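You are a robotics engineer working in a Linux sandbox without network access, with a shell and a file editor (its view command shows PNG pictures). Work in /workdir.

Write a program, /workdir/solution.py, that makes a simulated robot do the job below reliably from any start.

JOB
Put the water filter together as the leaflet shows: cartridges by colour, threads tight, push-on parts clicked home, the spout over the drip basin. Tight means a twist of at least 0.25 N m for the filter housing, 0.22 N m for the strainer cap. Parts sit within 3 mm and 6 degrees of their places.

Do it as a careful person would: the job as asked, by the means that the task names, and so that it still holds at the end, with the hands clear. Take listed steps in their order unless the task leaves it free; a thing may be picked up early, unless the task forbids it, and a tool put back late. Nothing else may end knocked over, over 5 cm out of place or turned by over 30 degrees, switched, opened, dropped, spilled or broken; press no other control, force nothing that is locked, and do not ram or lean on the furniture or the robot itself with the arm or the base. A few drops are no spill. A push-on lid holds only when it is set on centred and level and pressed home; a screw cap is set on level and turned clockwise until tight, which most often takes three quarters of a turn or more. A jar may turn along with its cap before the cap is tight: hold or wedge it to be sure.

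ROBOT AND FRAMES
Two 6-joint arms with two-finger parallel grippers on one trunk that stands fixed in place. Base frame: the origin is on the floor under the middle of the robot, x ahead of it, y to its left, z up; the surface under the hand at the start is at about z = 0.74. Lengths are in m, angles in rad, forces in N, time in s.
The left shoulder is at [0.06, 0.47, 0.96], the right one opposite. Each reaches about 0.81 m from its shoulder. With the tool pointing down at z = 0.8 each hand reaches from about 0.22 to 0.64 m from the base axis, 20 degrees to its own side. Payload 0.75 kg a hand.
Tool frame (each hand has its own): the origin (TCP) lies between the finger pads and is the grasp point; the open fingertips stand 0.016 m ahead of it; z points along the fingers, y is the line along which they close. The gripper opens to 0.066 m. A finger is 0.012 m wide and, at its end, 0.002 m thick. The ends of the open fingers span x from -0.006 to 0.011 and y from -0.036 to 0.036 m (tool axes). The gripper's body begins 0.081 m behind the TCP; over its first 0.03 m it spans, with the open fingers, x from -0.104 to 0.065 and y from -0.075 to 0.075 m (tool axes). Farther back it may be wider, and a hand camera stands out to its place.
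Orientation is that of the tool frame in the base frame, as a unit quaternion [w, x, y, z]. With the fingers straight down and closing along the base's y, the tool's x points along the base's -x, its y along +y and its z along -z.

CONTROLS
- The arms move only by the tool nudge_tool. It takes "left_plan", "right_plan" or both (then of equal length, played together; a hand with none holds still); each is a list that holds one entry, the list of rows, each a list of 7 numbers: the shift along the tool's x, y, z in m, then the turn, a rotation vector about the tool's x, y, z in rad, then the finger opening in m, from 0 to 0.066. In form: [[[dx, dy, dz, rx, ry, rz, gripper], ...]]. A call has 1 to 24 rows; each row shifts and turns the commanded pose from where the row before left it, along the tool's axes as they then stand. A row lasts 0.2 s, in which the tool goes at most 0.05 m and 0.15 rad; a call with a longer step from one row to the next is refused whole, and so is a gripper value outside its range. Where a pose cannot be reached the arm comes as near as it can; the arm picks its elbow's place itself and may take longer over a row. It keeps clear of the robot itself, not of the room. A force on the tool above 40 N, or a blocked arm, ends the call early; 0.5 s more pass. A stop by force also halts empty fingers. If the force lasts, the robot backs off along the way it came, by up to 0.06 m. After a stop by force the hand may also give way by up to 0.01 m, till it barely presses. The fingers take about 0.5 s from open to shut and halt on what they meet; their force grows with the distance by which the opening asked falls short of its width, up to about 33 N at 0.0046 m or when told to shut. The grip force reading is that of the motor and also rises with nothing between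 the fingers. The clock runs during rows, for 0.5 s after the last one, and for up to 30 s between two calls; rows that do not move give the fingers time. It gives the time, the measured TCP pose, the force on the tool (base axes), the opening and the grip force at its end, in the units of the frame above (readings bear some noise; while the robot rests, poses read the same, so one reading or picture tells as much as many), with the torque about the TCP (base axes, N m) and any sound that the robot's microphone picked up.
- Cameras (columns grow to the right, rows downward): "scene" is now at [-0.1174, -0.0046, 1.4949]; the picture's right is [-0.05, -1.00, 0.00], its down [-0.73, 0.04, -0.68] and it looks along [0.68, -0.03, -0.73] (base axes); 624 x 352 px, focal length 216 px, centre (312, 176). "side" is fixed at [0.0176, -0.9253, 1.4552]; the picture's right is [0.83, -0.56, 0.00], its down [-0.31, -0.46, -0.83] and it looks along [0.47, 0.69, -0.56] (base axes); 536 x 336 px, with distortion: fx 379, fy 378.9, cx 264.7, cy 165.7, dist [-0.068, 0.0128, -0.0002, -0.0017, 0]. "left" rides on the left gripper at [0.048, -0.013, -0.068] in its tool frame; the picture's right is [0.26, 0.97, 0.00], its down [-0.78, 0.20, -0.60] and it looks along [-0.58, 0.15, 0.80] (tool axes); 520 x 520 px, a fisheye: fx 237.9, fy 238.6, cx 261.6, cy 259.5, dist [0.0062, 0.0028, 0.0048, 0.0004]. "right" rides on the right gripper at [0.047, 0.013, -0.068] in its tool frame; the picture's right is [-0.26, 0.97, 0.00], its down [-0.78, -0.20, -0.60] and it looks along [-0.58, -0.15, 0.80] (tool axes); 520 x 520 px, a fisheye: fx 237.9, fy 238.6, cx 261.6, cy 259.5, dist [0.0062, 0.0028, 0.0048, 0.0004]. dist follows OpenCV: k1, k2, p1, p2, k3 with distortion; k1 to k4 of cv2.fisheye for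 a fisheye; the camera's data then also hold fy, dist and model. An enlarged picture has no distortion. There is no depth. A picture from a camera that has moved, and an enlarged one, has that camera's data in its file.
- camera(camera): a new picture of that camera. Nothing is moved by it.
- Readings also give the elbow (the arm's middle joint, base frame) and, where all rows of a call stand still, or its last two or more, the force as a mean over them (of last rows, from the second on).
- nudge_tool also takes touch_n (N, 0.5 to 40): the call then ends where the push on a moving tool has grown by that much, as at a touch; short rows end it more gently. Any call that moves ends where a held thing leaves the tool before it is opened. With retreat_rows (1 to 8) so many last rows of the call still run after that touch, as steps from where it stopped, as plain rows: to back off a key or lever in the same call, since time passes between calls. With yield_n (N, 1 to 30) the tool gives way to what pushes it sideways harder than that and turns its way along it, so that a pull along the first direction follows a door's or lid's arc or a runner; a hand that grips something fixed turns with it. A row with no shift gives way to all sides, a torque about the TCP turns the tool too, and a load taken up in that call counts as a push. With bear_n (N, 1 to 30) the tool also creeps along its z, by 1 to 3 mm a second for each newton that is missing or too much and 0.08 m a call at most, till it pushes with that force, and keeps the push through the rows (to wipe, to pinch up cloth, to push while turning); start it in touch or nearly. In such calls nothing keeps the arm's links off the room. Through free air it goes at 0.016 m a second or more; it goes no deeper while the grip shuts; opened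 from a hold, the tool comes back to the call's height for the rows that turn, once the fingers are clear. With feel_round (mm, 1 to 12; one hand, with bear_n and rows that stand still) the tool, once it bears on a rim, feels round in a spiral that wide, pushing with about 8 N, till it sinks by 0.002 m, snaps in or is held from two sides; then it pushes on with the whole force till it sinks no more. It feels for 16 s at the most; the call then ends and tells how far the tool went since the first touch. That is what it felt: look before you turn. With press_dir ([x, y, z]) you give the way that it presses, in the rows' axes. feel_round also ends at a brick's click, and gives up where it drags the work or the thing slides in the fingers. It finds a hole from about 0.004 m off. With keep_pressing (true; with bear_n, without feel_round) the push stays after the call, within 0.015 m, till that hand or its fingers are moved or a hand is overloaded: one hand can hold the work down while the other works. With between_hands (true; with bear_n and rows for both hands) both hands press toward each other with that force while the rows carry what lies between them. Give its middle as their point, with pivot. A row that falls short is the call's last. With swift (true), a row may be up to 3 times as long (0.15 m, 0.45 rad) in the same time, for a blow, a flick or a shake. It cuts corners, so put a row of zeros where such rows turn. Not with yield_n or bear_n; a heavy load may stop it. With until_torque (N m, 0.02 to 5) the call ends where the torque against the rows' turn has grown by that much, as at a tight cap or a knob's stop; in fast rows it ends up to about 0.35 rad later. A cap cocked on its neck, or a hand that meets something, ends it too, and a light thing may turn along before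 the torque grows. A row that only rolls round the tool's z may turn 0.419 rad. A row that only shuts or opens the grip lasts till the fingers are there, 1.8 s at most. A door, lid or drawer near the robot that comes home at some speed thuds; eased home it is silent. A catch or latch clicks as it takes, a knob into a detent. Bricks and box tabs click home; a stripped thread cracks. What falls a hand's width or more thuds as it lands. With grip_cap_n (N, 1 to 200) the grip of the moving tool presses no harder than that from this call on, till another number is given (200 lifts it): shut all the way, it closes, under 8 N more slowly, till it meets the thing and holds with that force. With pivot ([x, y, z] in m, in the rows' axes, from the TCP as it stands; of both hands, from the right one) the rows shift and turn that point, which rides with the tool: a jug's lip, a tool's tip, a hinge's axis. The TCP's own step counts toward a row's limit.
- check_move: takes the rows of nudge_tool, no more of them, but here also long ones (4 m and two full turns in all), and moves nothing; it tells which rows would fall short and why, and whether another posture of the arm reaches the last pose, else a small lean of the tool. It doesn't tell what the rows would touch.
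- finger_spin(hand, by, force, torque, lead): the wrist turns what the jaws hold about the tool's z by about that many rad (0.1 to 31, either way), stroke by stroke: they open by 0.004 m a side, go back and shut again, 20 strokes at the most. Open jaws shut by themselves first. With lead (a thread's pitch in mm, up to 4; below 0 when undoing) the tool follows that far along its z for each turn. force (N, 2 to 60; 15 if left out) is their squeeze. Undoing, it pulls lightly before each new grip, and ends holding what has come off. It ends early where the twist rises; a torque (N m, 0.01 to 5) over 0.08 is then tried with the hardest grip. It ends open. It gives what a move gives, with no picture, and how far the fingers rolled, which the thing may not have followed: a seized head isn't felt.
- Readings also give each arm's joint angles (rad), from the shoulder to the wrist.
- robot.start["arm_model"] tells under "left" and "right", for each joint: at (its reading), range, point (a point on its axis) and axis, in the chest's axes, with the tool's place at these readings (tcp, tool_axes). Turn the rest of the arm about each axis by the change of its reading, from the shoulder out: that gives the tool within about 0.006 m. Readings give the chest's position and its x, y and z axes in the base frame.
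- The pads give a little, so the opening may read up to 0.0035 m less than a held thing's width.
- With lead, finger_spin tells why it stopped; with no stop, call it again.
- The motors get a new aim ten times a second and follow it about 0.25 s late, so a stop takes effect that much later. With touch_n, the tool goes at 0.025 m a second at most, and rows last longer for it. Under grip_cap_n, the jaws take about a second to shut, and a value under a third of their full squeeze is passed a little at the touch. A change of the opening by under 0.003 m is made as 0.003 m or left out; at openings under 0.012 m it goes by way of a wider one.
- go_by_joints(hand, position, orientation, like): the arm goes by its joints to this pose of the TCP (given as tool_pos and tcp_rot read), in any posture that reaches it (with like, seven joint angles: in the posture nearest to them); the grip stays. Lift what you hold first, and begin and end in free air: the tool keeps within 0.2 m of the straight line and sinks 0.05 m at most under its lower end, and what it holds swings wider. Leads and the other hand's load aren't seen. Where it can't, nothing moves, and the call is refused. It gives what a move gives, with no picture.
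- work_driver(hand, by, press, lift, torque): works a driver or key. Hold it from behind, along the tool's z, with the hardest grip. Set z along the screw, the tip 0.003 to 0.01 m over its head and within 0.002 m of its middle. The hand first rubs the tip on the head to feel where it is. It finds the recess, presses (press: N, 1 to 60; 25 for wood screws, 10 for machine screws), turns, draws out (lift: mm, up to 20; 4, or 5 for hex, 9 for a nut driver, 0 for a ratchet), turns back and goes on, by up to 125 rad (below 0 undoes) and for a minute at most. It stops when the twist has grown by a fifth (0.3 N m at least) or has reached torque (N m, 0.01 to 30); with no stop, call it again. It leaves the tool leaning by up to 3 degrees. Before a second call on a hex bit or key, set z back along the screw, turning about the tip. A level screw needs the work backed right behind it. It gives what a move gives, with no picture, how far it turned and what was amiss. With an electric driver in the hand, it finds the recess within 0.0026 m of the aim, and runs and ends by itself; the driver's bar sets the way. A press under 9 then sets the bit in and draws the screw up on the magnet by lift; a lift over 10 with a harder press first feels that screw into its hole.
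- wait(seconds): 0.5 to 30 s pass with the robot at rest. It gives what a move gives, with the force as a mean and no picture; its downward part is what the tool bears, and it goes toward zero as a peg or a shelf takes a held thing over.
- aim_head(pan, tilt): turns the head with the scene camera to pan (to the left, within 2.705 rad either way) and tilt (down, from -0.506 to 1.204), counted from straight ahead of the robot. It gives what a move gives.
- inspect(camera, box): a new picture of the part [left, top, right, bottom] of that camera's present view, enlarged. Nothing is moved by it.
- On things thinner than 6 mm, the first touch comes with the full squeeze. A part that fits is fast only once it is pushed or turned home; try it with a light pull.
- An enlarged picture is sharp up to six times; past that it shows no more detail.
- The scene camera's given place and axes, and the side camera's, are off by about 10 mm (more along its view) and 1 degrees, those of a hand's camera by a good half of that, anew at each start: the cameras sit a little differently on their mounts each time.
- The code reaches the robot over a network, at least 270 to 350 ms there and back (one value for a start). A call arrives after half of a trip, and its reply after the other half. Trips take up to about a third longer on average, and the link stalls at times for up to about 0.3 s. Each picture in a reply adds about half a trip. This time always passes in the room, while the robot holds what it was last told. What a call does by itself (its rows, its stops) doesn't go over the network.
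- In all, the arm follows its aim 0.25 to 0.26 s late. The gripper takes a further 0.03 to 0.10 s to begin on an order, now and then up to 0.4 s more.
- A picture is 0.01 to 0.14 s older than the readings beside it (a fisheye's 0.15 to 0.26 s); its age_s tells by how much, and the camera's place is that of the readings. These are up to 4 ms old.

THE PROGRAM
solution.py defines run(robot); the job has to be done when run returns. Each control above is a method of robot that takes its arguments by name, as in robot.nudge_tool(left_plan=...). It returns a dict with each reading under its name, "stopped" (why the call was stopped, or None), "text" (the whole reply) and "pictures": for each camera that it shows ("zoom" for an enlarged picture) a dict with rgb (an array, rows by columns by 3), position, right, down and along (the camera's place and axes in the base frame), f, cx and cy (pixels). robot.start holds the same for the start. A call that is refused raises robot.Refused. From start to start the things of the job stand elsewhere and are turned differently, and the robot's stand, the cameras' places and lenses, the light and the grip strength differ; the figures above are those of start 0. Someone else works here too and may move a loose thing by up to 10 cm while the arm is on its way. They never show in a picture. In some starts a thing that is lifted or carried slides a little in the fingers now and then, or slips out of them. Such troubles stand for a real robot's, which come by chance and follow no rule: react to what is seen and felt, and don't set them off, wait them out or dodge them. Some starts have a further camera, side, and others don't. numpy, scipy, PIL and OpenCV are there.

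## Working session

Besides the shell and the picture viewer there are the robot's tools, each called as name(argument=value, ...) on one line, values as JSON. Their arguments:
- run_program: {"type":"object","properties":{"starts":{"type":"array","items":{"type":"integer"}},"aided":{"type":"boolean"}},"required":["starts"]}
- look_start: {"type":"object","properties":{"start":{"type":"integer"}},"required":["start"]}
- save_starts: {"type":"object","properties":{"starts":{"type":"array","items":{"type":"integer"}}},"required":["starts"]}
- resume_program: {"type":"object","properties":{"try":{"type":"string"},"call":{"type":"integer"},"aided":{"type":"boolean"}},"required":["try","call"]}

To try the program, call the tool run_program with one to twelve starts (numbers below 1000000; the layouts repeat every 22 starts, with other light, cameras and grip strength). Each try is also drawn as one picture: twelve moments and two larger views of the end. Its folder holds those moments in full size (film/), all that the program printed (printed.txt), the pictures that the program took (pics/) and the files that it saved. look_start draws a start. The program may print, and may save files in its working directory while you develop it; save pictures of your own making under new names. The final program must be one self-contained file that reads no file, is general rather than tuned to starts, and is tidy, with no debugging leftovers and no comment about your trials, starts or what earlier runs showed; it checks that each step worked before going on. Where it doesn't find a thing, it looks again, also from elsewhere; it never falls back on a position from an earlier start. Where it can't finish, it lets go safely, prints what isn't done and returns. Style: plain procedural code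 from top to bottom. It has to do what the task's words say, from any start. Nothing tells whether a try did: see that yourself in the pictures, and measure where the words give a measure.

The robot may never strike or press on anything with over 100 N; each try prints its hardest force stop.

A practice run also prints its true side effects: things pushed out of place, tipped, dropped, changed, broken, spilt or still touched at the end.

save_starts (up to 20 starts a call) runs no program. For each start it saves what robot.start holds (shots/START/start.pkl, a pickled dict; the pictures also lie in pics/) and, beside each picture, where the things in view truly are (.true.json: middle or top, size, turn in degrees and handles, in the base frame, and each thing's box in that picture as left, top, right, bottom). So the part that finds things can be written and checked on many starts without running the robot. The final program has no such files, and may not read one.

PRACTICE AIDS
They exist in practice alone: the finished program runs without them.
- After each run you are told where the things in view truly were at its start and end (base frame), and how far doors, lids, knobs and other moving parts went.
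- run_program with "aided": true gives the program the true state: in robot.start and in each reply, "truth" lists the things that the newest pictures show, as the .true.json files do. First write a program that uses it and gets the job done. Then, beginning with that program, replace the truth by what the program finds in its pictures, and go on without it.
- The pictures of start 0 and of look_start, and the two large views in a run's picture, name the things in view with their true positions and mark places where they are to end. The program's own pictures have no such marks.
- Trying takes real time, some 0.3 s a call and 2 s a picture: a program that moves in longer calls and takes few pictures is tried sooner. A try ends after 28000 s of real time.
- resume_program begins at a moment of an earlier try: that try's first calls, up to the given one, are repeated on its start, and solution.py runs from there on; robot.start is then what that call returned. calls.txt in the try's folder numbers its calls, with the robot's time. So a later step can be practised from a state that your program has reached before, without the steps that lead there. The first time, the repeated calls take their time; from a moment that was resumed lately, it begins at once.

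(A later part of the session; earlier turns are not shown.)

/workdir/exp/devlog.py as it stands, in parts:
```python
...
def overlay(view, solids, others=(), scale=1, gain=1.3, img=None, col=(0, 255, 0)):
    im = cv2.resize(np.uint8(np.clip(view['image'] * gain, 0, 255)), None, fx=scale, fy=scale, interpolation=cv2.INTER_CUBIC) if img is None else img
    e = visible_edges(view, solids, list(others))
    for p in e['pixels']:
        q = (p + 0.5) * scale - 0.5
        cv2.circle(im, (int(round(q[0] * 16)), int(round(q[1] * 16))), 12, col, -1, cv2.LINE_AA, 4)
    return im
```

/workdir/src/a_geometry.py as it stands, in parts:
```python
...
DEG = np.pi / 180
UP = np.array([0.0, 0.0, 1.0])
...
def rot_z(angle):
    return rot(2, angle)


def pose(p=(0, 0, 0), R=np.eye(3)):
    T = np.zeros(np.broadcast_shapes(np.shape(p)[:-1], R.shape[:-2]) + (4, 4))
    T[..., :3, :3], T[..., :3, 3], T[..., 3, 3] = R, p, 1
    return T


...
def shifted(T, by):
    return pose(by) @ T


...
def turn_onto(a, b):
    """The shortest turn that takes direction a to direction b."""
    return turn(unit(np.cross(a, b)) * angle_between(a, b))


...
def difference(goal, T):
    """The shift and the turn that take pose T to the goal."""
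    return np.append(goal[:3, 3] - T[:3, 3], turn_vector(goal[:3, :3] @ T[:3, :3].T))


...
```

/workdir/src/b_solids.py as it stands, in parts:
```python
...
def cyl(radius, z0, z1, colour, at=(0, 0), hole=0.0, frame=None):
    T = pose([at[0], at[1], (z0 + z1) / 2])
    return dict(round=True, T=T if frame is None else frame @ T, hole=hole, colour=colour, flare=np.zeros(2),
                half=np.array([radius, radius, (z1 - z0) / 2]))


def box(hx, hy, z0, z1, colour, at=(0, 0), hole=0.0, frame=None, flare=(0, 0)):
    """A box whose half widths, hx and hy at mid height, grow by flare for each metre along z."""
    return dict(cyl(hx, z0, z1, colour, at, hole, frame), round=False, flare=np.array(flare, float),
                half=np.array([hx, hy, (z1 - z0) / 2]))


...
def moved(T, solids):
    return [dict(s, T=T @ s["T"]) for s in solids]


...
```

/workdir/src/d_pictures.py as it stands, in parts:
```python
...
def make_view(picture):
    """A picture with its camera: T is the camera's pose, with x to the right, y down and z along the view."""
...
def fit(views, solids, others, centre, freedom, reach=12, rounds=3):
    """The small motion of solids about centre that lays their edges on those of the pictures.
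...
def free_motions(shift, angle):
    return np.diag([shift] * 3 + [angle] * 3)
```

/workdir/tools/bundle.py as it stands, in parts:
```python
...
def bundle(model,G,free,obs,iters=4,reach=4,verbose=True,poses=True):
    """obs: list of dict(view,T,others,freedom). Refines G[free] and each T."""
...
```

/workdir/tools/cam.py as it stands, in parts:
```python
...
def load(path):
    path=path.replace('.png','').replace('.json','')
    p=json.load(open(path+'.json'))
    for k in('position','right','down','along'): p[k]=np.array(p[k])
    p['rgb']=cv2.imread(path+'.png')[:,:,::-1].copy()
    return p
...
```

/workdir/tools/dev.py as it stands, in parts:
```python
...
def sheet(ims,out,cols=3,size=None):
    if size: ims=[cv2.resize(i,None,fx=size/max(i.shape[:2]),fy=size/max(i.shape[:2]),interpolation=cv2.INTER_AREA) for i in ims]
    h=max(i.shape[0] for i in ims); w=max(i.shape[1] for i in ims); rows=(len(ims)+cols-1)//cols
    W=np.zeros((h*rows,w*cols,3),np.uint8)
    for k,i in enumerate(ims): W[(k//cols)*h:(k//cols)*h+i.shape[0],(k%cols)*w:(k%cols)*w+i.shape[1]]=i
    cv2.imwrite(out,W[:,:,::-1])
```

```bash
cd /workdir && cat src/f_find.py src/g_plan.py src/h_survey.py
```

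```text
# ---------------------------------------------------------------- finding things by their colours

CLASSES = [name for name in COLOURS if name not in ("unknown", "chrome")]


def colour_space(rgb):
    logs = np.log(np.float32(rgb) + 6)
    return np.stack([logs.mean(-1), logs[..., 0] - logs[..., 1], logs[..., 1] - logs[..., 2]], -1)


def classify(view):
    """Adds to a view how well each pixel fits each class of colour. The table gives the white balance."""
    image = cv2.GaussianBlur(view["image"], (0, 0), 0.8)
    pixels = image[view["usable"] > 0][::7]
    tones = colour_space(pixels)
    brown = pixels[(abs(tones[:, 1] - 0.33) < 0.2) & (abs(tones[:, 2] - 0.33) < 0.2)]
    if len(brown) > 0.08 * len(pixels):
        gain = COLOURS["table"] / np.median(brown, 0)
    else:
        gain = COLOURS["white"] / np.percentile(pixels, 80, 0)
    tones = colour_space(image * gain)
    fits = []
    for name in CLASSES:
        off = tones - colour_space(COLOURS[name])
        fits.append(np.exp(-0.5 * (off[..., 0] / np.where(off[..., 0] > 0, 0.25, 0.4)) ** 2
                           - 0.5 * (off[..., 1] ** 2 + off[..., 2] ** 2) / (0.11 + 0.12 * np.ptp(COLOURS[name]) / 130) ** 2))
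    fits = np.stack(fits, -1)
    view["fits"] = np.float32(fits / (fits.max(-1, keepdims=True) + 0.01))
    view["open"] = view["usable"].copy()
    return view


def template(solids, eye, size=26):
    """Points on the visible faces of solids and just beside them: place, class, sign and weight."""
    centre = np.mean([s["T"][:3, 3] for s in solids], 0)
    R = turn_onto(UP, unit(centre - eye))
    corners = (outline(solids, eye)[0] - eye) @ R
    low, high = (corners[:, :2] / corners[:, 2:]).min(0), (corners[:, :2] / corners[:, 2:]).max(0)
    pitch = np.sqrt(np.prod(high - low)) / size
    grid = np.stack(np.meshgrid(*[np.arange(a - 2 * pitch, b + 2.5 * pitch, pitch) for a, b in zip(low, high)], [1.0]), -1)[:, :, 0]
    rays = unit(grid.reshape(-1, 3)) @ R.T
    depth, index, _ = cast(solids, eye, rays)
    away, (rows, columns) = distance_transform_edt((index < 0).reshape(grid.shape[:2]), return_indices=True)
    away, nearest = away.ravel(), (rows * grid.shape[1] + columns).ravel()
    kinds = np.array([CLASSES.index(s["colour"]) if s["colour"] in CLASSES else -1 for s in solids])[index[nearest]]
    keep = (kinds >= 0) & ((away == 0) | (abs(away - 2) < 0.5))
    kinds, inside = kinds[keep], away[keep] == 0
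    weight = np.where(inside, np.bincount(kinds, inside)[kinds].clip(1) ** -0.5, 1.0)
    weight = np.where(inside, 0.65 * weight / weight[inside].sum(), 0.35 / max((~inside).sum(), 1))
    return eye + rays[keep] * depth[nearest][keep, None], kinds, inside, weight


def agreement(view, pattern, shifts):
    """How well a template fits a view, from 0 to 1, at each of some shifts. What is hidden counts as undecided."""
    points, kinds, inside, weight = pattern
    pixels = np.rint(project(view, points + shifts[:, None])).astype(int)
    columns, rows = pixels[..., 0].clip(0, view["open"].shape[1] - 1), pixels[..., 1].clip(0, view["open"].shape[0] - 1)
    fits = view["fits"][rows, columns, kinds]
    return np.where(view["open"][rows, columns] > 0, np.where(inside, fits, 1 - fits), np.where(inside, 0.35, 0.7)) @ weight / weight.sum()


def search(view, solids, poses, spread, step):
    """The best fit of solids among these poses, each shifted over the table by up to spread: score and pose."""
    ticks = np.linspace(-spread, spread, 2 * int(spread / step) + 1)
    shifts = np.stack(np.meshgrid(ticks, ticks, [0.0]), -1).reshape(-1, 3)
    best = (0.0, poses[0])
    for T in poses:
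        pattern = template(moved(T, solids), view["T"][:3, 3])
        few = np.random.default_rng(0).choice(len(pattern[3]), 24, p=pattern[3] / pattern[3].sum())
        likely = shifts[np.argsort(-agreement(view, [column[few] for column in pattern[:3]] + [np.ones(24)], shifts))[:20]]
        scores = agreement(view, pattern, likely)
        if scores.max() > best[0]:
            best = (scores.max(), shifted(T, likely[scores.argmax()]))
    return best


# ---------------------------------------------------------------- planning: postures, grips and ways

ROOM = dict(parts=[], fixtures=[])
BACK_OFF, LIFT = 0.055, 0.04


def leaning(azimuth, lean):
    """The tool's axes when it points down and, by lean, outwards along azimuth."""
    return rot_z(azimuth) @ rot_y(-lean) @ DOWNWARD


def rest_angles(hand):
    return solve_chain(hand, pose([0.27, -0.62 * SIDE[hand], 1.1], leaning(-35 * DEG * SIDE[hand], 0)))


def strain(angles):
    """How awkward postures are; infinite where the arm cannot take them."""
    _, raised, elbow, forearm, wrist, roll = np.moveaxis(angles, -1, 0)
    fine = (raised < 1.17) & (elbow > 0.5) & (elbow < 2.95) & (abs(forearm) < 2.7) & (wrist > 0.22) & (wrist < 2.1) & (abs(roll) < 2.93)
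    cost = (np.maximum(1 - elbow, 0) / 0.35) ** 2 + (np.maximum(0.55 - wrist, 0) / 0.22) ** 2 + (forearm / 1.8) ** 2 + (roll / 2.8) ** 4
    return np.where(fine, cost, np.inf)


def within_reach(hand, T):
    """Angles for pose T, drawn in towards the shoulder and stood more upright as far as it takes."""
    inward = unit((shoulder(hand) - T[:3, 3]) * [1, 1, 0])
    tried = [(shift + 0.12 * share, pose(T[:3, 3] + shift * inward, turn(share * turn_vector(turn_onto(T[:3, 2], -UP))) @ T[:3, :3]))
             for shift in np.arange(-0.06, 0.4, 0.01) for share in (0, 0.25, 0.5, 1)]
    angles = angles_for(hand, np.array([T for _, T in tried]))
    return angles[np.argmin(np.array([abs(change) for change, _ in tried]) + 0.01 * strain(angles))]


def shape_of(part):
    return moved(part["T"], SHAPES[part["kind"]])


def surroundings(*left_out):
    """The solids of everything on the table, but for some parts and what the hands hold."""
    held = [arm["holds"] for arm in ARMS.values()]
    parts = [part for part in ROOM["parts"] if part["T"] is not None and not any(part is other for other in [*left_out, *held])]
    return moved(ROOM["base"], BASE) + ROOM["fixtures"] + [solid for part in parts for solid in shape_of(part)]


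def clearance(tools, balls, solids, floor=TABLE_TOP):
    """For each of a stack of poses, how far the balls that ride with it stay from the solids and the table."""
    points = apply(tools, balls[:, :3])
    flat = points.reshape(-1, 3)
    gap = flat[:, 2] - floor
    for s in solids:
        near = np.flatnonzero(np.sum((flat - s["T"][:3, 3]) ** 2, 1) < (bulk(s) + 0.075) ** 2)
        gap[near] = np.minimum(gap[near], distance_to([s], flat[near]))
    return (gap.reshape(points.shape[:2]) - balls[:, 3]).min(1)


def part_balls(kind, T=np.eye(4)):
    """Points on a part's surface, as balls of no size."""
    points = outline(moved(T, SHAPES[kind]), np.array([1.0, 0.3, 0.2]))[0]
    _, first = np.unique(np.rint(points / 0.011), axis=0, return_index=True)
    return np.column_stack([points[first], np.zeros(len(first))])


def opening_for(width):
    return min(width + 0.018, WIDE_OPEN)


@functools.cache
def grips(kind):
    """All ways to grip a part: the tool's poses in the part's frame, the widths, and which are fit for mounting."""
    found = []
    for middle, closing, width, depth, for_mounting in grip_lines(kind):
        across = UP if abs(closing[2]) < 0.5 else np.eye(3)[0]
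        for sign in (1, -1)[:1 + (len(spins(kind)) == 1)]:
            axes = np.stack([np.cross(sign * closing, -across), sign * closing, -across], 1)
            tools = pose(middle, axes @ rot_y(np.arange(-180, 180, 7.5) * DEG)) @ pose([-FINGER_X, 0, -depth])
            balls = hand_balls(opening_for(width))
            room = np.min([clearance(tools @ pose([0, 0, -back]), balls, SHAPES[kind], -1) for back in (0, 0.015, 0.03)], 0)
            found += [(T, width, for_mounting) for T in tools[room > 0.003]]
    return [np.array(column) for column in zip(*found)]


def grip_costs(hand, kind, T, solids, wanted):
    """What each of the wanted grips costs with the part at T, at its best spin; and the tool's pose for it."""
    tools, widths, _ = grips(kind)
    tools = T @ pose(R=rot_z(spins(kind))) @ tools[:, None]
    cost = np.full(tools.shape[:2], np.inf)
    usable = wanted[:, None] & (tools[..., 2, 2] < -0.1) & (abs(tools[..., 2, 1]) < 0.3)
    cost[usable] = strain(angles_for(hand, tools[usable]))
    for width in np.unique(widths):
        some = np.isfinite(cost) & (widths == width)[:, None]
        if some.any():
            at, balls = tools[some], hand_balls(opening_for(width))
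            away = [at @ pose([0, 0, -BACK_OFF]), shifted(at, LIFT * UP)]
            tips = clearance(at, balls[:8], solids)
            body = np.minimum(clearance(at, balls[8:], solids), clearance(away[0], balls, solids))
            body = np.minimum(body, clearance(at @ pose([0, 0, -BACK_OFF / 2]), balls, solids))
            cost[some] += (0.3 * sum(strain(angles_for(hand, T)) for T in away) + (np.arccos(-at[:, 2, 2]) / (45 * DEG)) ** 3
                           + 20 * at[:, 2, 1] ** 2 + 2 * np.maximum(at[:, 2, 0], 0) ** 0.5
                           + np.where((tips > -0.0035) & (body > 0.003), (np.maximum(0.016 - body, 0) / 0.007) ** 2, np.inf))
    best = cost.argmin(1)
    return cost.min(1), tools[np.arange(len(best)), best]


def way_clearance(hand, path, solids):
    """How far the hand, what it holds and the forearm stay from everything along a path of angles."""
    arm = ARMS[hand]
    balls = hand_balls(max(arm["gap"], arm["opening"]))
    if arm["holds"] is not None:
        balls = np.vstack([balls, part_balls(arm["holds"]["kind"], arm["grip"])])
    joints = chain(hand, path)[1] + arm["faults"][12:15]
    forearm = pose(joints[:, 3], np.eye(3)), pose((joints[:, 3] + joints[:, 2]) / 2, np.eye(3))
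    return np.min([clearance(true_pose(hand, path), balls, solids)]
                  + [clearance(T, np.array([[0, 0, 0, 0.045]]), solids) for T in forearm], 0)


def plan_way(hand, goal):
    """Joint angles to pass on the way to the angles goal: straight there if that is clear, else over the top."""
    start, solids = ARMS[hand]["angles"], surroundings()
    ends = true_pose(hand, np.array([start, goal]))
    ways = [[start, goal]]
    for height in (0.86, 0.92, 0.98, 1.05, 1.12):
        for inward in (0, 0.1):
            over = [within_reach(hand, shifted(T, max(height - T[2, 3], 0) * UP + inward * unit((shoulder(hand) - T[:3, 3]) * [1, 1, 0])))
                    for T in ends]
            ways += [[start, over[0], goal], [start, over[1], goal], [start, *over, goal]]
    at_ends = np.minimum(way_clearance(hand, np.array([start, goal]), solids), 0.03)
    best = (-np.inf, None)
    for way in ways:
        path = np.vstack([np.linspace(a, b, int(abs(b - a).max() / 0.06) + 8) for a, b in zip(way, way[1:])])
        places = true_pose(hand, path)[:, :3, 3]
        wanted = np.min([np.minimum(end + 0.3 * np.linalg.norm(places - T[:3, 3], axis=1), 0.03) for end, T in zip(at_ends, ends)], 0)
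        short = (way_clearance(hand, path, solids) - wanted).min()
        if short > -0.002:
            return way
        best = max(best, (short, way), key=lambda option: option[0])
    return best[1]


def travel(robot, hand, angles):
    """Takes the hand to these angles, clear of everything; the other arm makes way first."""
    for other in ARMS:
        if other != hand and abs(ARMS[other]["angles"] - rest_angles(other)).max() > 0.1:
            park(robot, other)
    way = plan_way(hand, angles)
    pace = 1.0 if ARMS[hand]["holds"] is None else 0.8
    return follow(robot, hand, np.vstack([joint_line(hand, a, b, pace) for a, b in zip(way, way[1:]) if abs(b - a).max() > 1e-4]))


def park(robot, hand):
    way = plan_way(hand, rest_angles(hand))
    follow(robot, hand, np.vstack([joint_line(hand, a, b) for a, b in zip(way, way[1:])]), rest=0)
    settle_aim(robot, hand, rest_angles(hand))
# ---------------------------------------------------------------- getting to know the room and the arms

BASE_MIDDLE = np.array([-0.035, -0.04, 0])


def scene_view(picture):
    view = make_view(picture)
    view["T"] = ROOM["scene_error"] @ view["T"]
    return view


def scene_closely(robot, point, focal=900):
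    """An enlarged picture from the head's camera round a point."""
    lens = ROOM["scene_lens"]
    size = np.array(lens["usable"].shape[::-1])
    half = size * lens["f"][0] / focal / 2
    middle = np.clip(project(lens, point), half, size - half)
    return scene_view(robot.inspect(camera="scene", box=np.append(middle - half, middle + half).tolist())["pictures"]["zoom"])


def find_base(robot):
    """Finds the base and, since it stands level on the table, sets the head's camera right by it."""
    robot.aim_head(pan=0, tilt=0.87)
    ROOM["scene_error"] = np.eye(4)
    lens = ROOM["scene_lens"] = classify(scene_view(robot.camera(camera="scene")["pictures"]["scene"]))
    guesses = [search(lens, BASE, [pose([x, y, PLATE_TOP], rot_z(yaw * DEG)) for yaw in range(-20, 21, 5)], 0.08, 0.008)
               for x in (0.45, 0.6) for y in (-0.15, 0, 0.15)]
    for _, T in sorted(guesses, key=lambda guess: -guess[0]):
        view = scene_closely(robot, apply(T, BASE_MIDDLE), 1000)
        motion, share, _, _ = fit([view], moved(T, BASE), TABLE, apply(T, BASE_MIDDLE), free_motions(0.012, 0.025), 32, 4)
        if share > 0.5:
            seen, eye = motion @ T, view["T"][:3, 3]
            ray = turn_onto(seen[:3, 2], UP) @ (seen[:3, 3] - eye)
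            ROOM["base"] = pose(eye + ray * (PLATE_TOP - eye[2]) / ray[2], levelled(seen)[:3, :3])
            ROOM["scene_error"] = ROOM["base"] @ inv(seen)
            lens["T"] = ROOM["scene_error"] @ lens["T"]
            return True
    return False


def hide_dark(view):
    """Leaves the broad dark patches of a picture, which are the robot's own, out of use."""
    dark = cv2.morphologyEx(np.uint8(view["image"].max(2) < 55), cv2.MORPH_OPEN, np.ones((19, 19), np.uint8))
    return dict(view, usable=view["usable"] * (1 - cv2.dilate(dark, np.ones((13, 13), np.uint8))))


def learn_mount(hand, views):
    """Finds how the camera sits on the hand from where it shows the fingertips."""
    arm = ARMS[hand]
    merged = dict(views[0], T=arm["told_mount"], image=np.mean([view["image"] for view in views], 0))
    backdrop = [box(3, 3, 0.3, 0.4, "white")]
    guesses = [pose(0.005 * merged["T"][:3, :3] @ shift) for shift in itertools.product((-2, -1, 0, 1, 2), (-2, -1, 0, 1, 2), (-1, 1))]
    fits = [(fit([merged], moved(T, fingertips(arm["gap"])), backdrop, np.zeros(3), 0.006 * np.eye(6)[:3], 20), T) for T in guesses]
    (motion, share, _, _), T = max(fits, key=lambda result: result[0][1])
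    arm["mount"] = inv(motion @ T) @ arm["told_mount"]
    return share


def sight_base(hand, view, doubt):
    """Finds the base in a picture from a hand and keeps the camera's place by it, to learn the arm's faults from."""
    arm = ARMS[hand]
    camera = true_pose(hand, view["angles"]) @ mount(hand)
    view = dict(view, T=camera)
    others = TABLE + moved(true_pose(hand, view["angles"]), fingers(arm["gap"]))
    freedom = free_motions(0.002 + 0.2 * doubt, doubt)
    ticks = [0] if doubt < 0.03 else [-0.06, 0, 0.06]
    guesses = [turned_about(camera[:3, 3], turn(camera[:3, :3] @ [a, b, 0])) for a in ticks for b in ticks]
    fits = [(fit([view], moved(T @ ROOM["base"], BASE), others, camera[:3, 3], freedom, 24, 4), T) for T in guesses]
    (motion, share, count, information), T = max(fits, key=lambda result: result[0][1] * result[0][2] ** 0.5)
    if share < 0.55 or count < 120:
        return False
    spread = freedom.T @ np.linalg.inv(information + 0.01 * np.eye(6)) @ freedom * 4 + free_motions(0.001, 0.0035) ** 2
    arm["sightings"].append((view["angles"], inv(motion @ T) @ camera, np.linalg.inv(np.linalg.cholesky(spread))))
    learn_faults(hand)
    return True


def learn_arm(robot, hand):
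    """Looks at the base from several postures, to learn how the hand and its camera really stand."""
    middle, views = apply(ROOM["base"], BASE_MIDDLE), []
    for swing, lean, roll in ((0, 5, 0), (-35, 20, 0), (-25, 42, 20), (0, 38, 0), (25, 42, -20), (35, 20, 0), (0, 15, 45), (0, 15, -45)):
        azimuth = heading(middle - shoulder(hand)) + swing * DEG
        place = middle + rot_z(azimuth) @ [-0.075 - 0.0008 * lean, 0, 0.18]
        angles = within_reach(hand, pose(place, leaning(azimuth, lean * DEG) @ rot_z(roll * DEG)))
        follow(robot, hand, joint_line(hand, ARMS[hand]["angles"], angles), rest=2)
        views.append(look(robot, hand))
    if learn_mount(hand, views) < 0.4:
        return False
    for _ in range(2):
        views = [view for view in views if not sight_base(hand, hide_dark(view), 0.05 if len(ARMS[hand]["sightings"]) < 2 else 0.015)]
    return len(ARMS[hand]["sightings"]) >= 4
```

```bash
cd /workdir && cat exp/devlog.py exp/e1.py tools/dev.py tools/truthparts.py tools/build.py tools/partfit.py tools/calls.py tools/mont.py tools/truthtab.py
```

```text
# ---- development only: logging
import pickle, time, atexit
np.set_printoptions(precision=4, suppress=True, linewidth=220)
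CALLS = []
class Logged:
    def __init__(self, robot):
        self.robot, self.start, self.Refused, self.n = robot, robot.start, robot.Refused, 0
        self.truth = robot.start.get('truth')
    def __getattr__(self, name):
        f = getattr(self.robot, name)
        def call(**kw):
            r = f(**kw); self.n += 1
            if r.get('truth') is not None: self.truth = r['truth']
            if 'clock' in r: self.clock = r['clock']
            CALLS.append(dict(n=self.n, name=name, kw=kw, reply={k: v for k, v in r.items() if k != 'pictures'}, aim={h: ARMS[h].get('aim') for h in ARMS}, way={h: ARMS[h]['way'].copy() for h in ARMS}))
            if r.get('stopped') or 'sound' in r.get('text', '').lower():
                print('   [%d]' % self.n, name, '|', r.get('stopped'), '|', [l for l in r['text'].split('\n') if 'sound' in l.lower()])
            return r
        return call
def dump(name='calls.pkl', what=None):
    pickle.dump(CALLS if what is None else what, open(name, 'wb'))
def overlay(view, solids, others=(), scale=1, gain=1.3, img=None, col=(0, 255, 0)):
    im = cv2.resize(np.uint8(np.clip(view['image'] * gain, 0, 255)), None, fx=scale, fy=scale, interpolation=cv2.INTER_CUBIC) if img is None else img
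    e = visible_edges(view, solids, list(others))
    for p in e['pixels']:
        q = (p + 0.5) * scale - 0.5
        cv2.circle(im, (int(round(q[0] * 16)), int(round(q[1] * 16))), 12, col, -1, cv2.LINE_AA, 4)
    return im
def run(robot):
    robot = Logged(robot); t0 = time.process_time()
    meet_arms(robot)
    for h in ARMS: follow(robot, h, joint_line(h, ARMS[h]['angles'], rest_angles(h)))
    print('base', find_base(robot), ROOM['base'][:3, 3], heading(ROOM['base'][:3, 0]) / DEG, difference(ROOM['scene_error'] , np.eye(4))[3:] / DEG)
    tiles = [scene_closely(robot, np.array([x, y, 0.76])) for x, ys in ((0.70, (0.38, -0.05, -0.48)), (0.39, (0.38, -0.03, -0.44))) for y in ys]
    keep = dict(tiles=[dict(v, image=np.uint8(v['image'] + 0.5)) for v in tiles], base=ROOM['base'], lens=dict(ROOM['scene_lens'], fits=None))
    for h in ARMS:
        ok = learn_arm(robot, h); arm = ARMS[h]
        E = learn_faults(h)
        print(h, ok, len(arm['sightings']), 'rms', np.round(E.std(0), 1), 'off', np.round(arm['faults'][:6] / DEG, 1), 'stand', np.round(arm['faults'][12:15] * 1e3, 1))
        keep[h] = {k: v for k, v in arm.items() if k not in ('view', 'lens')}
        if int(1e4 * abs(robot.start['left_tool_pos'][0])) % 3 == 0:
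          for neck, lean, swing in ((1, 35, 0), (0 if h == 'left' else 2, 40, 25)):
            p = apply(ROOM['base'], [*NECKS[neck], 0.07])
            T = pose(p, leaning(heading(p - shoulder(h)) + swing * DEG, lean * DEG))
            follow(robot, h, joint_line(h, arm['angles'], angles_for(h, shifted(T, 0.04 * UP))))
            slide(robot, h, T)
            rng = np.random.default_rng(neck)
            for k in range(3):
                n = robot.n; e0 = difference(T, tool(h)); e = trim(robot, h, T, np.zeros(3))
                print('  trim', np.round(e0[:3] * 1e3, 1), '->', np.round(e[:3] * 1e3, 1), np.round(e[3:] / DEG, 1), robot.n - n)
                T = shifted(T, rng.normal(size=3) * 0.002)
            trim(robot, h, T, np.zeros(3)); T = shifted(T, -0.015 * UP); slide(robot, h, T, 0.004); print('  down', np.round(difference(T, tool(h))[:3] * 1e3, 1))
            slide(robot, h, shifted(T, 0.06 * UP))
        follow(robot, h, joint_line(h, arm['angles'], angles_for(h, pose([0.35, -0.2 * SIDE[h], 1.02], leaning(0.7 * SIDE[h], 0)))))
        follow(robot, h, joint_line(h, arm['angles'], rest_angles(h)))
    print('cpu', time.process_time() - t0, 'clock', robot.clock)
    dump(); dump('keep.pkl', keep)
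import glob,pickle,sys,os,json
_src=''.join(open(f).read()+'\n' for f in sorted(glob.glob('/workdir/src/*.py')))
exec(compile(_src,'built','exec'),globals())
np.set_printoptions(precision=4,suppress=True,linewidth=200)
def load_pic(path):
    path=path.replace('.png','').replace('.json','')
    p=json.load(open(path+'.json'))
    for k in('position','right','down','along'): p[k]=np.array(p[k])
    p['rgb']=cv2.imread(path+'.png')[:,:,::-1].copy()
    return p
def overlay(view,solids,others=(),scale=2,gain=1.3,crop=False,img=None,col=(0,255,0)):
    im=cv2.resize(np.uint8(np.clip(view['image']*gain,0,255)),None,fx=scale,fy=scale,interpolation=cv2.INTER_CUBIC) if img is None else img
    e=visible_edges(view,solids,list(others))
    for p,s in zip(e['pixels'],e['step']):
        q=(p+0.5)*scale-0.5
        cv2.circle(im,(int(round(q[0]*16)),int(round(q[1]*16))),12,col if not np.isnan(s[0]) else (255,0,255),-1,cv2.LINE_AA,4)
    if crop and len(e['pixels']):
        lo=np.maximum((e['pixels'].min(0)-15)*scale,0).astype(int); hi=((e['pixels'].max(0)+15)*scale).astype(int)
        im=im[lo[1]:hi[1],lo[0]:hi[0]]
    return im
def sheet(ims,out,cols=3,size=None):
    if size: ims=[cv2.resize(i,None,fx=size/max(i.shape[:2]),fy=size/max(i.shape[:2]),interpolation=cv2.INTER_AREA) for i in ims]
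    h=max(i.shape[0] for i in ims); w=max(i.shape[1] for i in ims); rows=(len(ims)+cols-1)//cols
    W=np.zeros((h*rows,w*cols,3),np.uint8)
    for k,i in enumerate(ims): W[(k//cols)*h:(k//cols)*h+i.shape[0],(k%cols)*w:(k%cols)*w+i.shape[1]]=i
    cv2.imwrite(out,W[:,:,::-1])
NAMES={'seal ring':'ring','sediment cartridge':'sediment','carbon cartridge':'carbon','membrane cartridge':'membrane','gauze strainer':'gauze','drip basin':'basin','drip grid':'grid','filter housing':'housing','strainer cap':'cap','inlet elbow':'elbow','tap knob':'knob','swan-neck spout':'spout'}
def truth_parts(things,shift=np.zeros(3)):
    out=[]
    for t in things:
        if t['name'] not in NAMES: continue
        k=NAMES[t['name']]; y=t['yaw']*DEG; R=rot_z(y)@rot_y(t['tilt']*DEG); p=np.array(t['centre'],float)
        if k=='elbow' and t['tilt']>45: R=rot_z(y-np.pi/2)@rot_y(t['tilt']*DEG)@rot_z(-np.pi/2)
        if k=='elbow': p=p-R@[0.0048,0,0]
        if k=='spout': R=rot_z(y-np.pi/2); p=p-R@[0.040,0,0]; p[2]=0.753
        out.append(dict(kind=k,T=pose(p+shift,R),done=False))
    return out
import glob,sys
s=''.join(open(f).read().rstrip()+'\n\n\n' for f in sorted(glob.glob('/workdir/src/*.py'))+sys.argv[1:]).rstrip()+'\n'
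compile(s,'solution','exec'); open('/workdir/solution.py','w').write(s); print(len(s.splitlines()),'lines')
exec(open('/workdir/tools/bundle.py').read())
L=pickle.load(open('runs/009_start0/log.pkl','rb'))[3:]
TABLE=[box(0.5,0.9,0.60,0.73,'table',(0.55,-0.05))]
def ringm(g): return [cyl(0.029,-0.002,0.002,'black',hole=g['ri']),box(g['bl'],g['bw'],-0.002-g['bh'],-0.002,'wood'),box(g['hx'],0.117,-0.019,-0.002-g['bh'],'wood',(0,g['cy']))]
def basinm(g): return [box(0.029,0.029,-0.01,0.01,'grey',hole=g['hi']),box(0.028,0.028,-0.01,g['ledge'],'grey',hole=g['li']),box(0.028,0.028,-0.01,-0.007,'grey')]
def gridm(g): return [box(0.025,0.025,-0.0105,-0.0105+g['t'],'white'),cyl(g['r'],-0.0105+g['t'],0.0105,'chrome')]
def gauzem(g): return [cyl(0.008,g['z'],g['top'],'red'),cyl(g['r'],-0.0165,g['z'],'gauze')]
def housem(g): return [cyl(0.029,-0.065,g['c'],'white',hole=g['ri']),cyl(g['rb'],g['c'],g['d0'],'clear',hole=g['ri']),cyl(g['rd'],g['d0'],g['d1'],'white'),cyl(g['rk'],g['d1'],0.065,'white')]
def elbowm(g):
    F=pose([0,0,g['zp']],rot_y(np.pi/2))
    return [cyl(0.011,-0.018,g['z1'],'white',hole=0.005),cyl(g['r2'],g['z1'],g['top'],'white'),cyl(g['rp'],0,g['lp'],'white',frame=F),cyl(g['rc'],g['lp'],g['lc'],'blue',frame=F)]
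def capm(g): return [cyl(g['r'],-0.014,g['top'],'grey')]
def cartm(g): return [cyl(0.018,-0.044,g['z0'],'black'),cyl(g['r'],g['z0'],g['z1'],'grey'),cyl(0.018,g['z1'],g['top'],'black')]
lie=lambda yaw,roll=0: rot_z(yaw*DEG)@rot_y(np.pi/2)@rot_z(roll*DEG)
jobs=[(ringm,dict(ri=0.025,bl=0.036,bw=0.006,bh=0.012,hx=0.042,cy=-0.078),[(0,pose([0.36,-0.266,0.759],rot_z(1*DEG)))]),
(basinm,dict(hi=0.026,li=0.023,ledge=0.002),[(1,pose([0.522,-0.328,0.75],rot_z(51*DEG)))]),
(gridm,dict(t=0.003,r=0.006),[(2,pose([0.55,-0.577,0.7505],rot_z(-49*DEG)))]),
(gauzem,dict(z=0.005,r=0.0077,top=0.016),[(5,pose([0.359,-0.028,0.7565]))]),
(housem,dict(c=-0.049,ri=0.024,rb=0.027,d0=0.042,d1=0.047,rd=0.028,rk=0.019),[(6,pose([0.375,0.097,0.769],lie(-141))),(10,pose([0.668,0.228,0.769],lie(2)))]),
(elbowm,dict(zp=0.009,z1=0.001,r2=0.0095,top=0.017,rp=0.008,lp=0.018,rc=0.0065,lc=0.021),[(7,pose([0.561,0.226,0.751],rot_z(-24*DEG-np.pi/2)@rot_y(96*DEG)@rot_z(-np.pi/2)))]),
(capm,dict(r=0.0175,top=0.013),[(8,pose([0.384,0.298,0.754]))]),
(cartm,dict(z0=-0.027,z1=0.027,r=0.017,top=0.043),[(9,pose([0.547,0.435,0.784]))])]
ims=[]
for model,G,seen in jobs:
    obs=[]
    for i,T in seen:
        v=make_view(L[i]['pics']['zoom']); best=None
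        R=v['T'][:3,:3]
        for dx in(-0.012,0,0.012):
          for dy in (-0.012,0,0.012):
            T0=shifted(T,R@[dx,dy,0])
            M,sh,n,_=fit([v],moved(T0,model(G)),TABLE,T0[:3,3],free_motions(0.006,0.03),reach=40,rounds=4)
            if best is None or sh*n>best[0]: best=(sh*n,M@T0)
        obs.append(dict(view=v,T=best[1],others=TABLE,freedom=free_motions(0.01,0.03)))
    print(model.__name__)
    bundle(model,G,[k for k in G if not(model is capm and k=='r')],obs,iters=5,reach=14,verbose=False); print({k:round(float(x),4) for k,x in G.items()},[round(o['share'],2) for o in obs])
    for o in obs: ims.append(overlay(o['view'],moved(o['T'],model(G)),TABLE,scale=1,crop=True)[::-1,::-1])
sheet(ims,'view/a.png',5,320)
exec(open('/workdir/tools/dev.py').read())
def table(path):
    C=pickle.load(open(path+'/calls.pkl','rb')); out=[]
    for h in SIDE: ARMS[h]={}
    for i,c in enumerate(C):
        if c['name']!='nudge_tool': continue
        h='left' if 'left_plan' in c['kw'] else 'right'
        if i+1>=len(C): break
        aim=C[i+1]['aim'][h]
        if (aim==c['aim'][h]).all() and len(c['kw'][h+'_plan'][0])==24: continue
        note_readings(c['reply']); a=ARMS[h]
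        out.append(dict(n=c['n'],h=h,q=a['angles'].copy(),aim=aim,way=c['way'][h],w=a['wrench'].copy(),rows=len(c['kw'][h+'_plan'][0]),load=loads(h,a['angles']),clock=c['reply']['clock']))
    return out
import sys
from PIL import Image, ImageDraw
def mont(files,out,cols=2,scale=1.0,label=True):
    ims=[Image.open(f).convert('RGB') for f in files]
    ims=[im.resize((int(im.width*scale),int(im.height*scale)),Image.LANCZOS) for im in ims]
    w=max(i.width for i in ims); h=max(i.height for i in ims)
    rows=(len(ims)+cols-1)//cols
    W=Image.new('RGB',(w*cols,h*rows))
    for i,im in enumerate(ims):
        if label: ImageDraw.Draw(im).text((2,2),'/'.join(files[i].split('/')[-1:]),fill=(255,255,0))
        W.paste(im,((i%cols)*w,(i//cols)*h))
    W.save(out)
if __name__=='__main__':
    mont(sys.argv[4:],sys.argv[1],int(sys.argv[2]),float(sys.argv[3]))
import json,glob,sys
def things(s):
    out={}
    for c in ['scene','left','right','side']:
        try: d=json.load(open(f'/workdir/shots/{s}/pics/000_{c}.true.json'))
        except Exception: continue
        for t in d['things']:
            out[(t['name'],tuple(t['centre']))]=t
    return list(out.values())
if __name__=='__main__':
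    for s in map(int,sys.argv[1:]):
        print('---',s)
        for t in sorted(things(s),key=lambda t:t['name']):
            print('  %-20s'%t['name'],t['centre'],t['size'],t['yaw'],t['tilt'],t['foot_top_z'], {k:v for k,v in t.items() if k not in('name','centre','size','yaw','tilt','foot_top_z','box')} or '')
```

```bash
cd /workdir && cat tools/bundle.py && python3 tools/truthtab.py 0 1 && python3 - <<'E'
exec(open('/workdir/tools/dev.py').read())
L=pickle.load(open('runs/009_start0/log.pkl','rb'))
for i,l in enumerate(L): print(i,l['tag'],{k:(v['rgb'].shape,round(v['f'])) for k,v in l['pics'].items()})
ims=[np.uint8(np.clip(L[i]['pics']['zoom']['rgb']*1.4,0,255))[::-1,::-1] for i in (6,7)]
sheet(ims,'view/a.png',2,760)
E
```

```text
exec(open('/workdir/tools/dev.py').read())
def bundle(model,G,free,obs,iters=4,reach=4,verbose=True,poses=True):
    """obs: list of dict(view,T,others,freedom). Refines G[free] and each T."""
    for it in range(iters):
        H=np.zeros((len(free),)*2); b=np.zeros(len(free)); rms=[]
        for o in obs:
            v=o['view']; F=o.get('freedom',free_motions(0.01,0.05)); c=o['T'][:3,3]
            mk=lambda g: moved(o['T'],model(g,o) if model.__code__.co_argcount==2 else model(g))
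            if len(F):
                M,o['share'],o['n'],_=fit([v],mk(G),o['others'],c,F,reach=4,rounds=1); o['T']=M@o['T']
            e=visible_edges(v,mk(G),o['others'])
            if len(e['id'])<5: continue
            wh,sc=edge_profiles(v,e,reach)
            k=np.argmax(sc*np.exp(-0.5*(wh/(reach/(1.5+it*0.5)))**2),1); i=np.arange(len(k)); r=wh[i,k]; w=e['weight']*sc[i,k]/(1+(r/(2.0/(1+it)))**2)*o.get('w',1)
            eye=v['T'][:3,3]
            d=lambda P: np.sum((project(v,P)-e['pixels'])*e['normal'],1)
            Jg=np.stack([d(outline(mk({**G,n:G[n]+1e-5}),eye)[0][e['id']])/1e-5 for n in free],1)
            if len(F):
                Jp=np.stack([d(apply(twist(0.01*f,c),e['points']))/0.01 for f in F],1)
                A=np.linalg.inv(Jp.T@(Jp*w[:,None])+np.eye(len(F))); C=Jg.T@(Jp*w[:,None])
                H-=C@A@C.T; b-=C@A@(Jp.T@(w*r))
            H+=Jg.T@(Jg*w[:,None]); b+=Jg.T@(w*r); rms.append(np.sqrt(w@r**2/w.sum()))
        dg=np.linalg.solve(H+np.eye(len(free))*1e5,b)
        for n,x in zip(free,dg): G[n]+=x
        if verbose: print('rms',np.mean(rms),'max step mm',np.abs(dg).max()*1e3)
    if verbose: print({n:round(float(G[n]),5) for n in free})
    return G
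--- 0
  carbon cartridge     [0.547, 0.435, 0.784] [0.036, 0.036, 0.088] -25.0 0 [0.74, 0.828] 
  drip basin           [0.522, -0.328, 0.75] [0.058, 0.058, 0.02] 51.0 0 [0.74, 0.76] 
  drip grid            [0.55, -0.577, 0.75] [0.05, 0.05, 0.021] -49.0 0 [0.74, 0.761] 
  filter housing       [0.668, 0.228, 0.769] [0.058, 0.058, 0.13] 2.0 90 [0.739, 0.798] 
  filter housing       [0.801, 0.436, 0.769] [0.058, 0.058, 0.13] 69.0 90 [0.739, 0.798] 
  filter housing       [0.375, 0.097, 0.769] [0.058, 0.058, 0.13] -141.0 90 [0.739, 0.798] 
  gauze strainer       [0.359, -0.028, 0.756] [0.016, 0.016, 0.033] 110.0 0 [0.74, 0.773] 
  inlet elbow          [0.557, 0.224, 0.75] [0.032, 0.022, 0.036] -24.0 96 [0.736, 0.765] 
  membrane cartridge   [0.427, 0.216, 0.784] [0.036, 0.036, 0.088] 93.0 0 [0.74, 0.828] 
  seal ring            [0.36, -0.266, 0.759] [0.058, 0.058, 0.004] -89.0 0 [0.757, 0.761] 
  seal ring            [0.362, -0.344, 0.759] [0.058, 0.058, 0.004] -89.0 0 [0.757, 0.761] 
  seal ring            [0.363, -0.422, 0.759] [0.058, 0.058, 0.004] -89.0 0 [0.757, 0.761] 
  sediment cartridge   [0.466, 0.286, 0.784] [0.036, 0.036, 0.088] -164.0 0 [0.74, 0.828] 
  strainer cap         [0.384, 0.298, 0.754] [0.035, 0.035, 0.028] 160.0 0 [0.74, 0.768] 
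  swan-neck spout      [0.672, -0.402, 0.835] [0.025, 0.104, 0.162] -2.0 3 [0.752, 0.919] 
  tap knob             [0.69, -0.135, 0.751] [0.032, 0.032, 0.022] 136.0 0 [0.74, 0.762] 
--- 1
  carbon cartridge     [0.519, 0.363, 0.784] [0.036, 0.036, 0.088] 113.0 0 [0.74, 0.828] 
  drip basin           [0.588, -0.352, 0.75] [0.058, 0.058, 0.02] -87.0 0 [0.74, 0.76] 
  drip grid            [0.267, -0.248, 0.75] [0.05, 0.05, 0.021] 167.0 0 [0.74, 0.761] 
  filter housing       [0.282, 0.119, 0.769] [0.058, 0.058, 0.13] 99.0 90 [0.739, 0.798] 
  filter housing       [0.714, 0.446, 0.769] [0.058, 0.058, 0.13] -141.0 90 [0.739, 0.798] 
  filter housing       [0.271, 0.303, 0.769] [0.058, 0.058, 0.13] -76.0 90 [0.739, 0.798] 
  gauze strainer       [0.558, 0.26, 0.756] [0.016, 0.016, 0.033] 71.0 0 [0.74, 0.773] 
  inlet elbow          [0.677, 0.178, 0.75] [0.032, 0.022, 0.036] 99.0 96 [0.736, 0.765] 
  membrane cartridge   [0.549, 0.167, 0.784] [0.036, 0.036, 0.088] -169.0 0 [0.74, 0.828] 
  seal ring            [0.459, -0.308, 0.759] [0.058, 0.058, 0.004] -89.0 0 [0.757, 0.761] 
  seal ring            [0.46, -0.386, 0.759] [0.058, 0.058, 0.004] -89.0 0 [0.757, 0.761] 
  seal ring            [0.461, -0.464, 0.759] [0.058, 0.058, 0.004] -89.0 0 [0.757, 0.761] 
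  sediment cartridge   [0.624, 0.27, 0.784] [0.036, 0.036, 0.088] 176.0 0 [0.74, 0.828] 
  strainer cap         [0.309, -0.012, 0.754] [0.035, 0.035, 0.028] -65.0 0 [0.74, 0.768] 
  swan-neck spout      [0.705, -0.397, 0.835] [0.025, 0.104, 0.162] -15.0 3 [0.752, 0.919] 
  tap knob             [0.57, -0.464, 0.751] [0.032, 0.032, 0.022] 28.0 0 [0.74, 0.762] 
0 hand {'zoom': ((352, 624, 3), 950)}
1 hand {'zoom': ((352, 624, 3), 950)}
2 hand {'zoom': ((352, 624, 3), 950)}
3 part {'zoom': ((520, 520, 3), 849)}
4 part {'zoom': ((520, 520, 3), 898)}
5 part {'zoom': ((520, 520, 3), 969)}
6 part {'zoom': ((520, 520, 3), 425)}
7 part {'zoom': ((520, 520, 3), 962)}
8 part {'zoom': ((520, 520, 3), 1145)}
9 part {'zoom': ((520, 520, 3), 558)}
10 part {'zoom': ((520, 520, 3), 1186)}
11 part {'zoom': ((520, 520, 3), 1178)}
12 part {'zoom': ((520, 520, 3), 786)}
13 part {'zoom': ((520, 520, 3), 724)}
```

View /workdir/view/a.png

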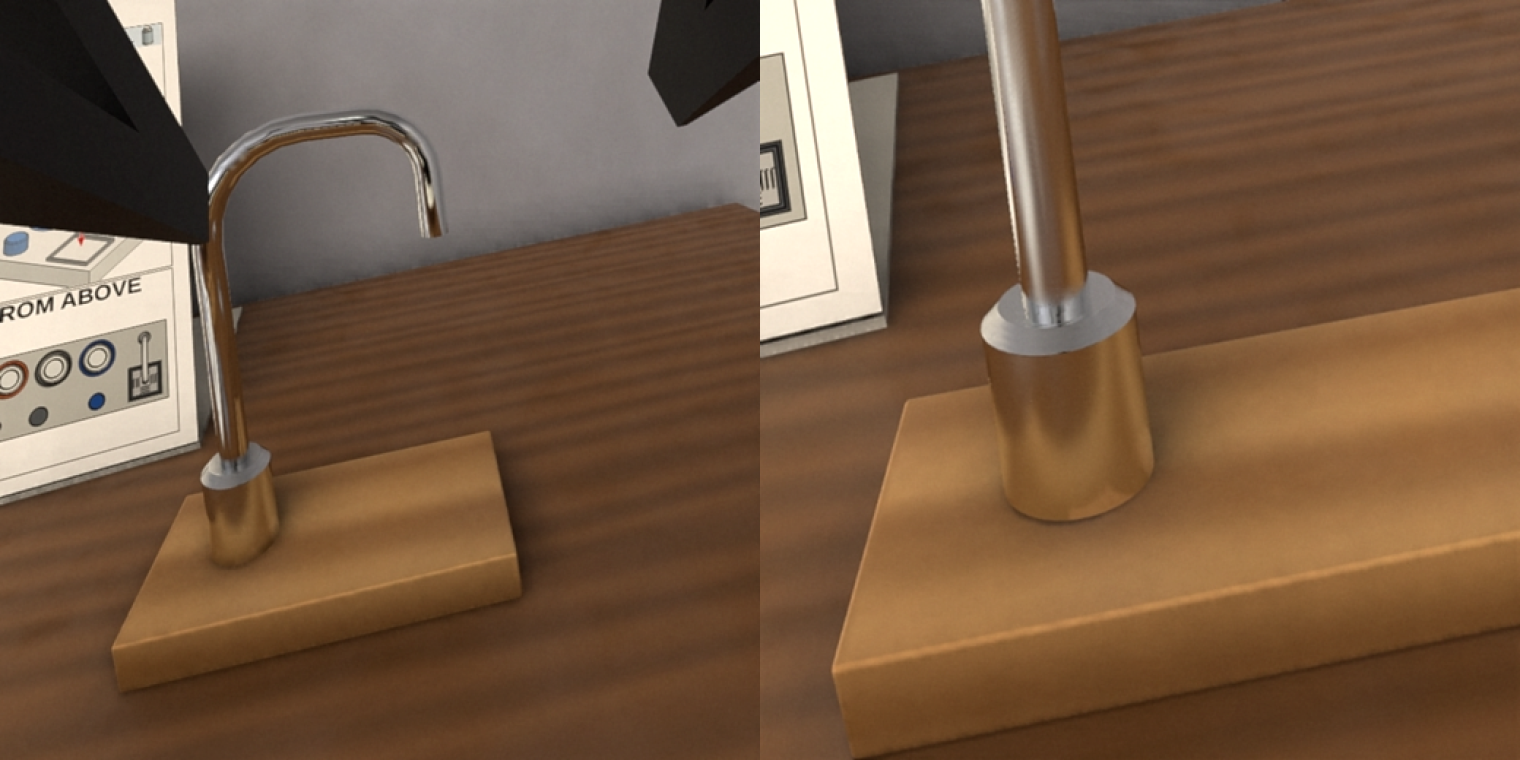

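```bash
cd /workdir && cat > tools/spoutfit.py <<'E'
exec(open('/workdir/tools/bundle.py').read())
L=pickle.load(open('runs/009_start0/log.pkl','rb'))
TABLE=[box(0.5,0.9,0.60,0.73,'table',(0.35,-0.05))]
def tube(points,r):
    P=np.array([[x,0,z] for x,z in points])
    return [cyl(r,0,np.linalg.norm(b-a),'chrome',frame=pose(a,turn_onto(UP,b-a+[1e-9,0,0]))) for a,b in zip(P,P[1:])]
def spoutm(g):
    t=g['top']; l=g['l']
    return [cyl(g['rs'],0,g['hs'],'chrome')]+tube([(0,g['hs']),(0,g['a']),(g['b'],g['c']),(g['d'],t),(g['e'],t),(g['f'],g['g']),(l,g['h']),(l,g['end'])],g['r'])
def blockm(g): return [box(g['bx'],g['by'],-0.012,0,'wood',(g['bc'],0))]
G=dict(rs=0.0125,hs=0.028,a=0.125,b=0.009,c=0.147,d=0.03,top=0.157,e=0.068,f=0.081,g=0.151,h=0.138,l=0.0865,end=0.113,r=0.005,bx=0.062,by=0.03,bc=0.04)
views=[make_view(L[i]['pics']['zoom']) for i in (6,7)]
TB=[];TS=[]
for v in views:
    best=None; R=v['T'][:3,:3]
    for dx in(-0.015,0,0.015):
      for dy in (-0.015,0,0.015):
        T0=shifted(pose([0.672,-0.362,0.752],rot_z(-92*DEG)),R@[dx,dy,0])
        M,sh,n,_=fit([v],moved(T0,blockm(G)+spoutm(G)),TABLE,T0[:3,3],free_motions(0.006,0.03),reach=40,rounds=4)
        if best is None or sh*n>best[0]: best=(sh*n,M@T0,sh)
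    TB.append(best[1]); print(best[2])
obs=[dict(view=v,T=T,others=TABLE,freedom=free_motions(0.01,0.03)) for v,T in zip(views,TB)]
bundle(lambda g:blockm(g)+spoutm(g)[:1],G,['bx','by','bc','hs'],obs,iters=5,reach=24)
others=TABLE+moved(obs[0]['T'],blockm(G))
M,sh,n,_=fit([views[0]],moved(obs[0]['T'],spoutm(G)),others,obs[0]['T'][:3,3],np.diag([.001,.001,.001,.05,.05,.05]),reach=24,rounds=4)
o2=[dict(view=views[0],T=M@obs[0]['T'],others=others,freedom=np.diag([.001,.001,.0002,.02,.02,.02]))]
bundle(spoutm,G,['a','b','c','d','e','f','g','h','end','r'],o2,iters=6,reach=10)
print(difference(o2[0]['T'],obs[0]['T']))
ims=[overlay(views[0],moved(obs[0]['T'],blockm(G))+moved(o2[0]['T'],spoutm(G)),TABLE,scale=1.46)[::-1,::-1],overlay(views[1],moved(obs[1]['T'],blockm(G)+spoutm(G)),TABLE,scale=1.46)[::-1,::-1]]
sheet(ims,'view/a.png',2)
E
python3 tools/spoutfit.py
```

```text
0.3915317401563177
0.23830359589172748
rms 1.9793654290324485 max step mm 1.8387252150772873
rms 1.2120148095768788 max step mm 0.3953993720606881
rms 0.6938187279901948 max step mm 0.21995330997877222
rms 0.5300149782841898 max step mm 0.45333905729172974
rms 0.4111897542242713 max step mm 0.1480489725952002
{'bx': 0.06408, 'by': 0.02805, 'bc': 0.04137, 'hs': 0.0283}
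rms 1.7484428442743853 max step mm 2.7956487100509513
rms 1.1640724327451637 max step mm 0.36178676816975347
rms 0.9178834573545571 max step mm 0.2786562509566846
rms 0.7735532389133525 max step mm 0.1991835804632317
rms 0.6678889960724228 max step mm 0.18948821948795538
rms 0.5724767595976219 max step mm 0.1538032814836664
{'a': 0.12176, 'b': 0.01048, 'c': 0.14557, 'd': 0.02815, 'e': 0.06783, 'f': 0.08208, 'g': 0.15068, 'h': 0.1372, 'end': 0.111, 'r': 0.00444}
[-0.0013  0.0001  0.0001  0.039  -0.      0.0245]
```

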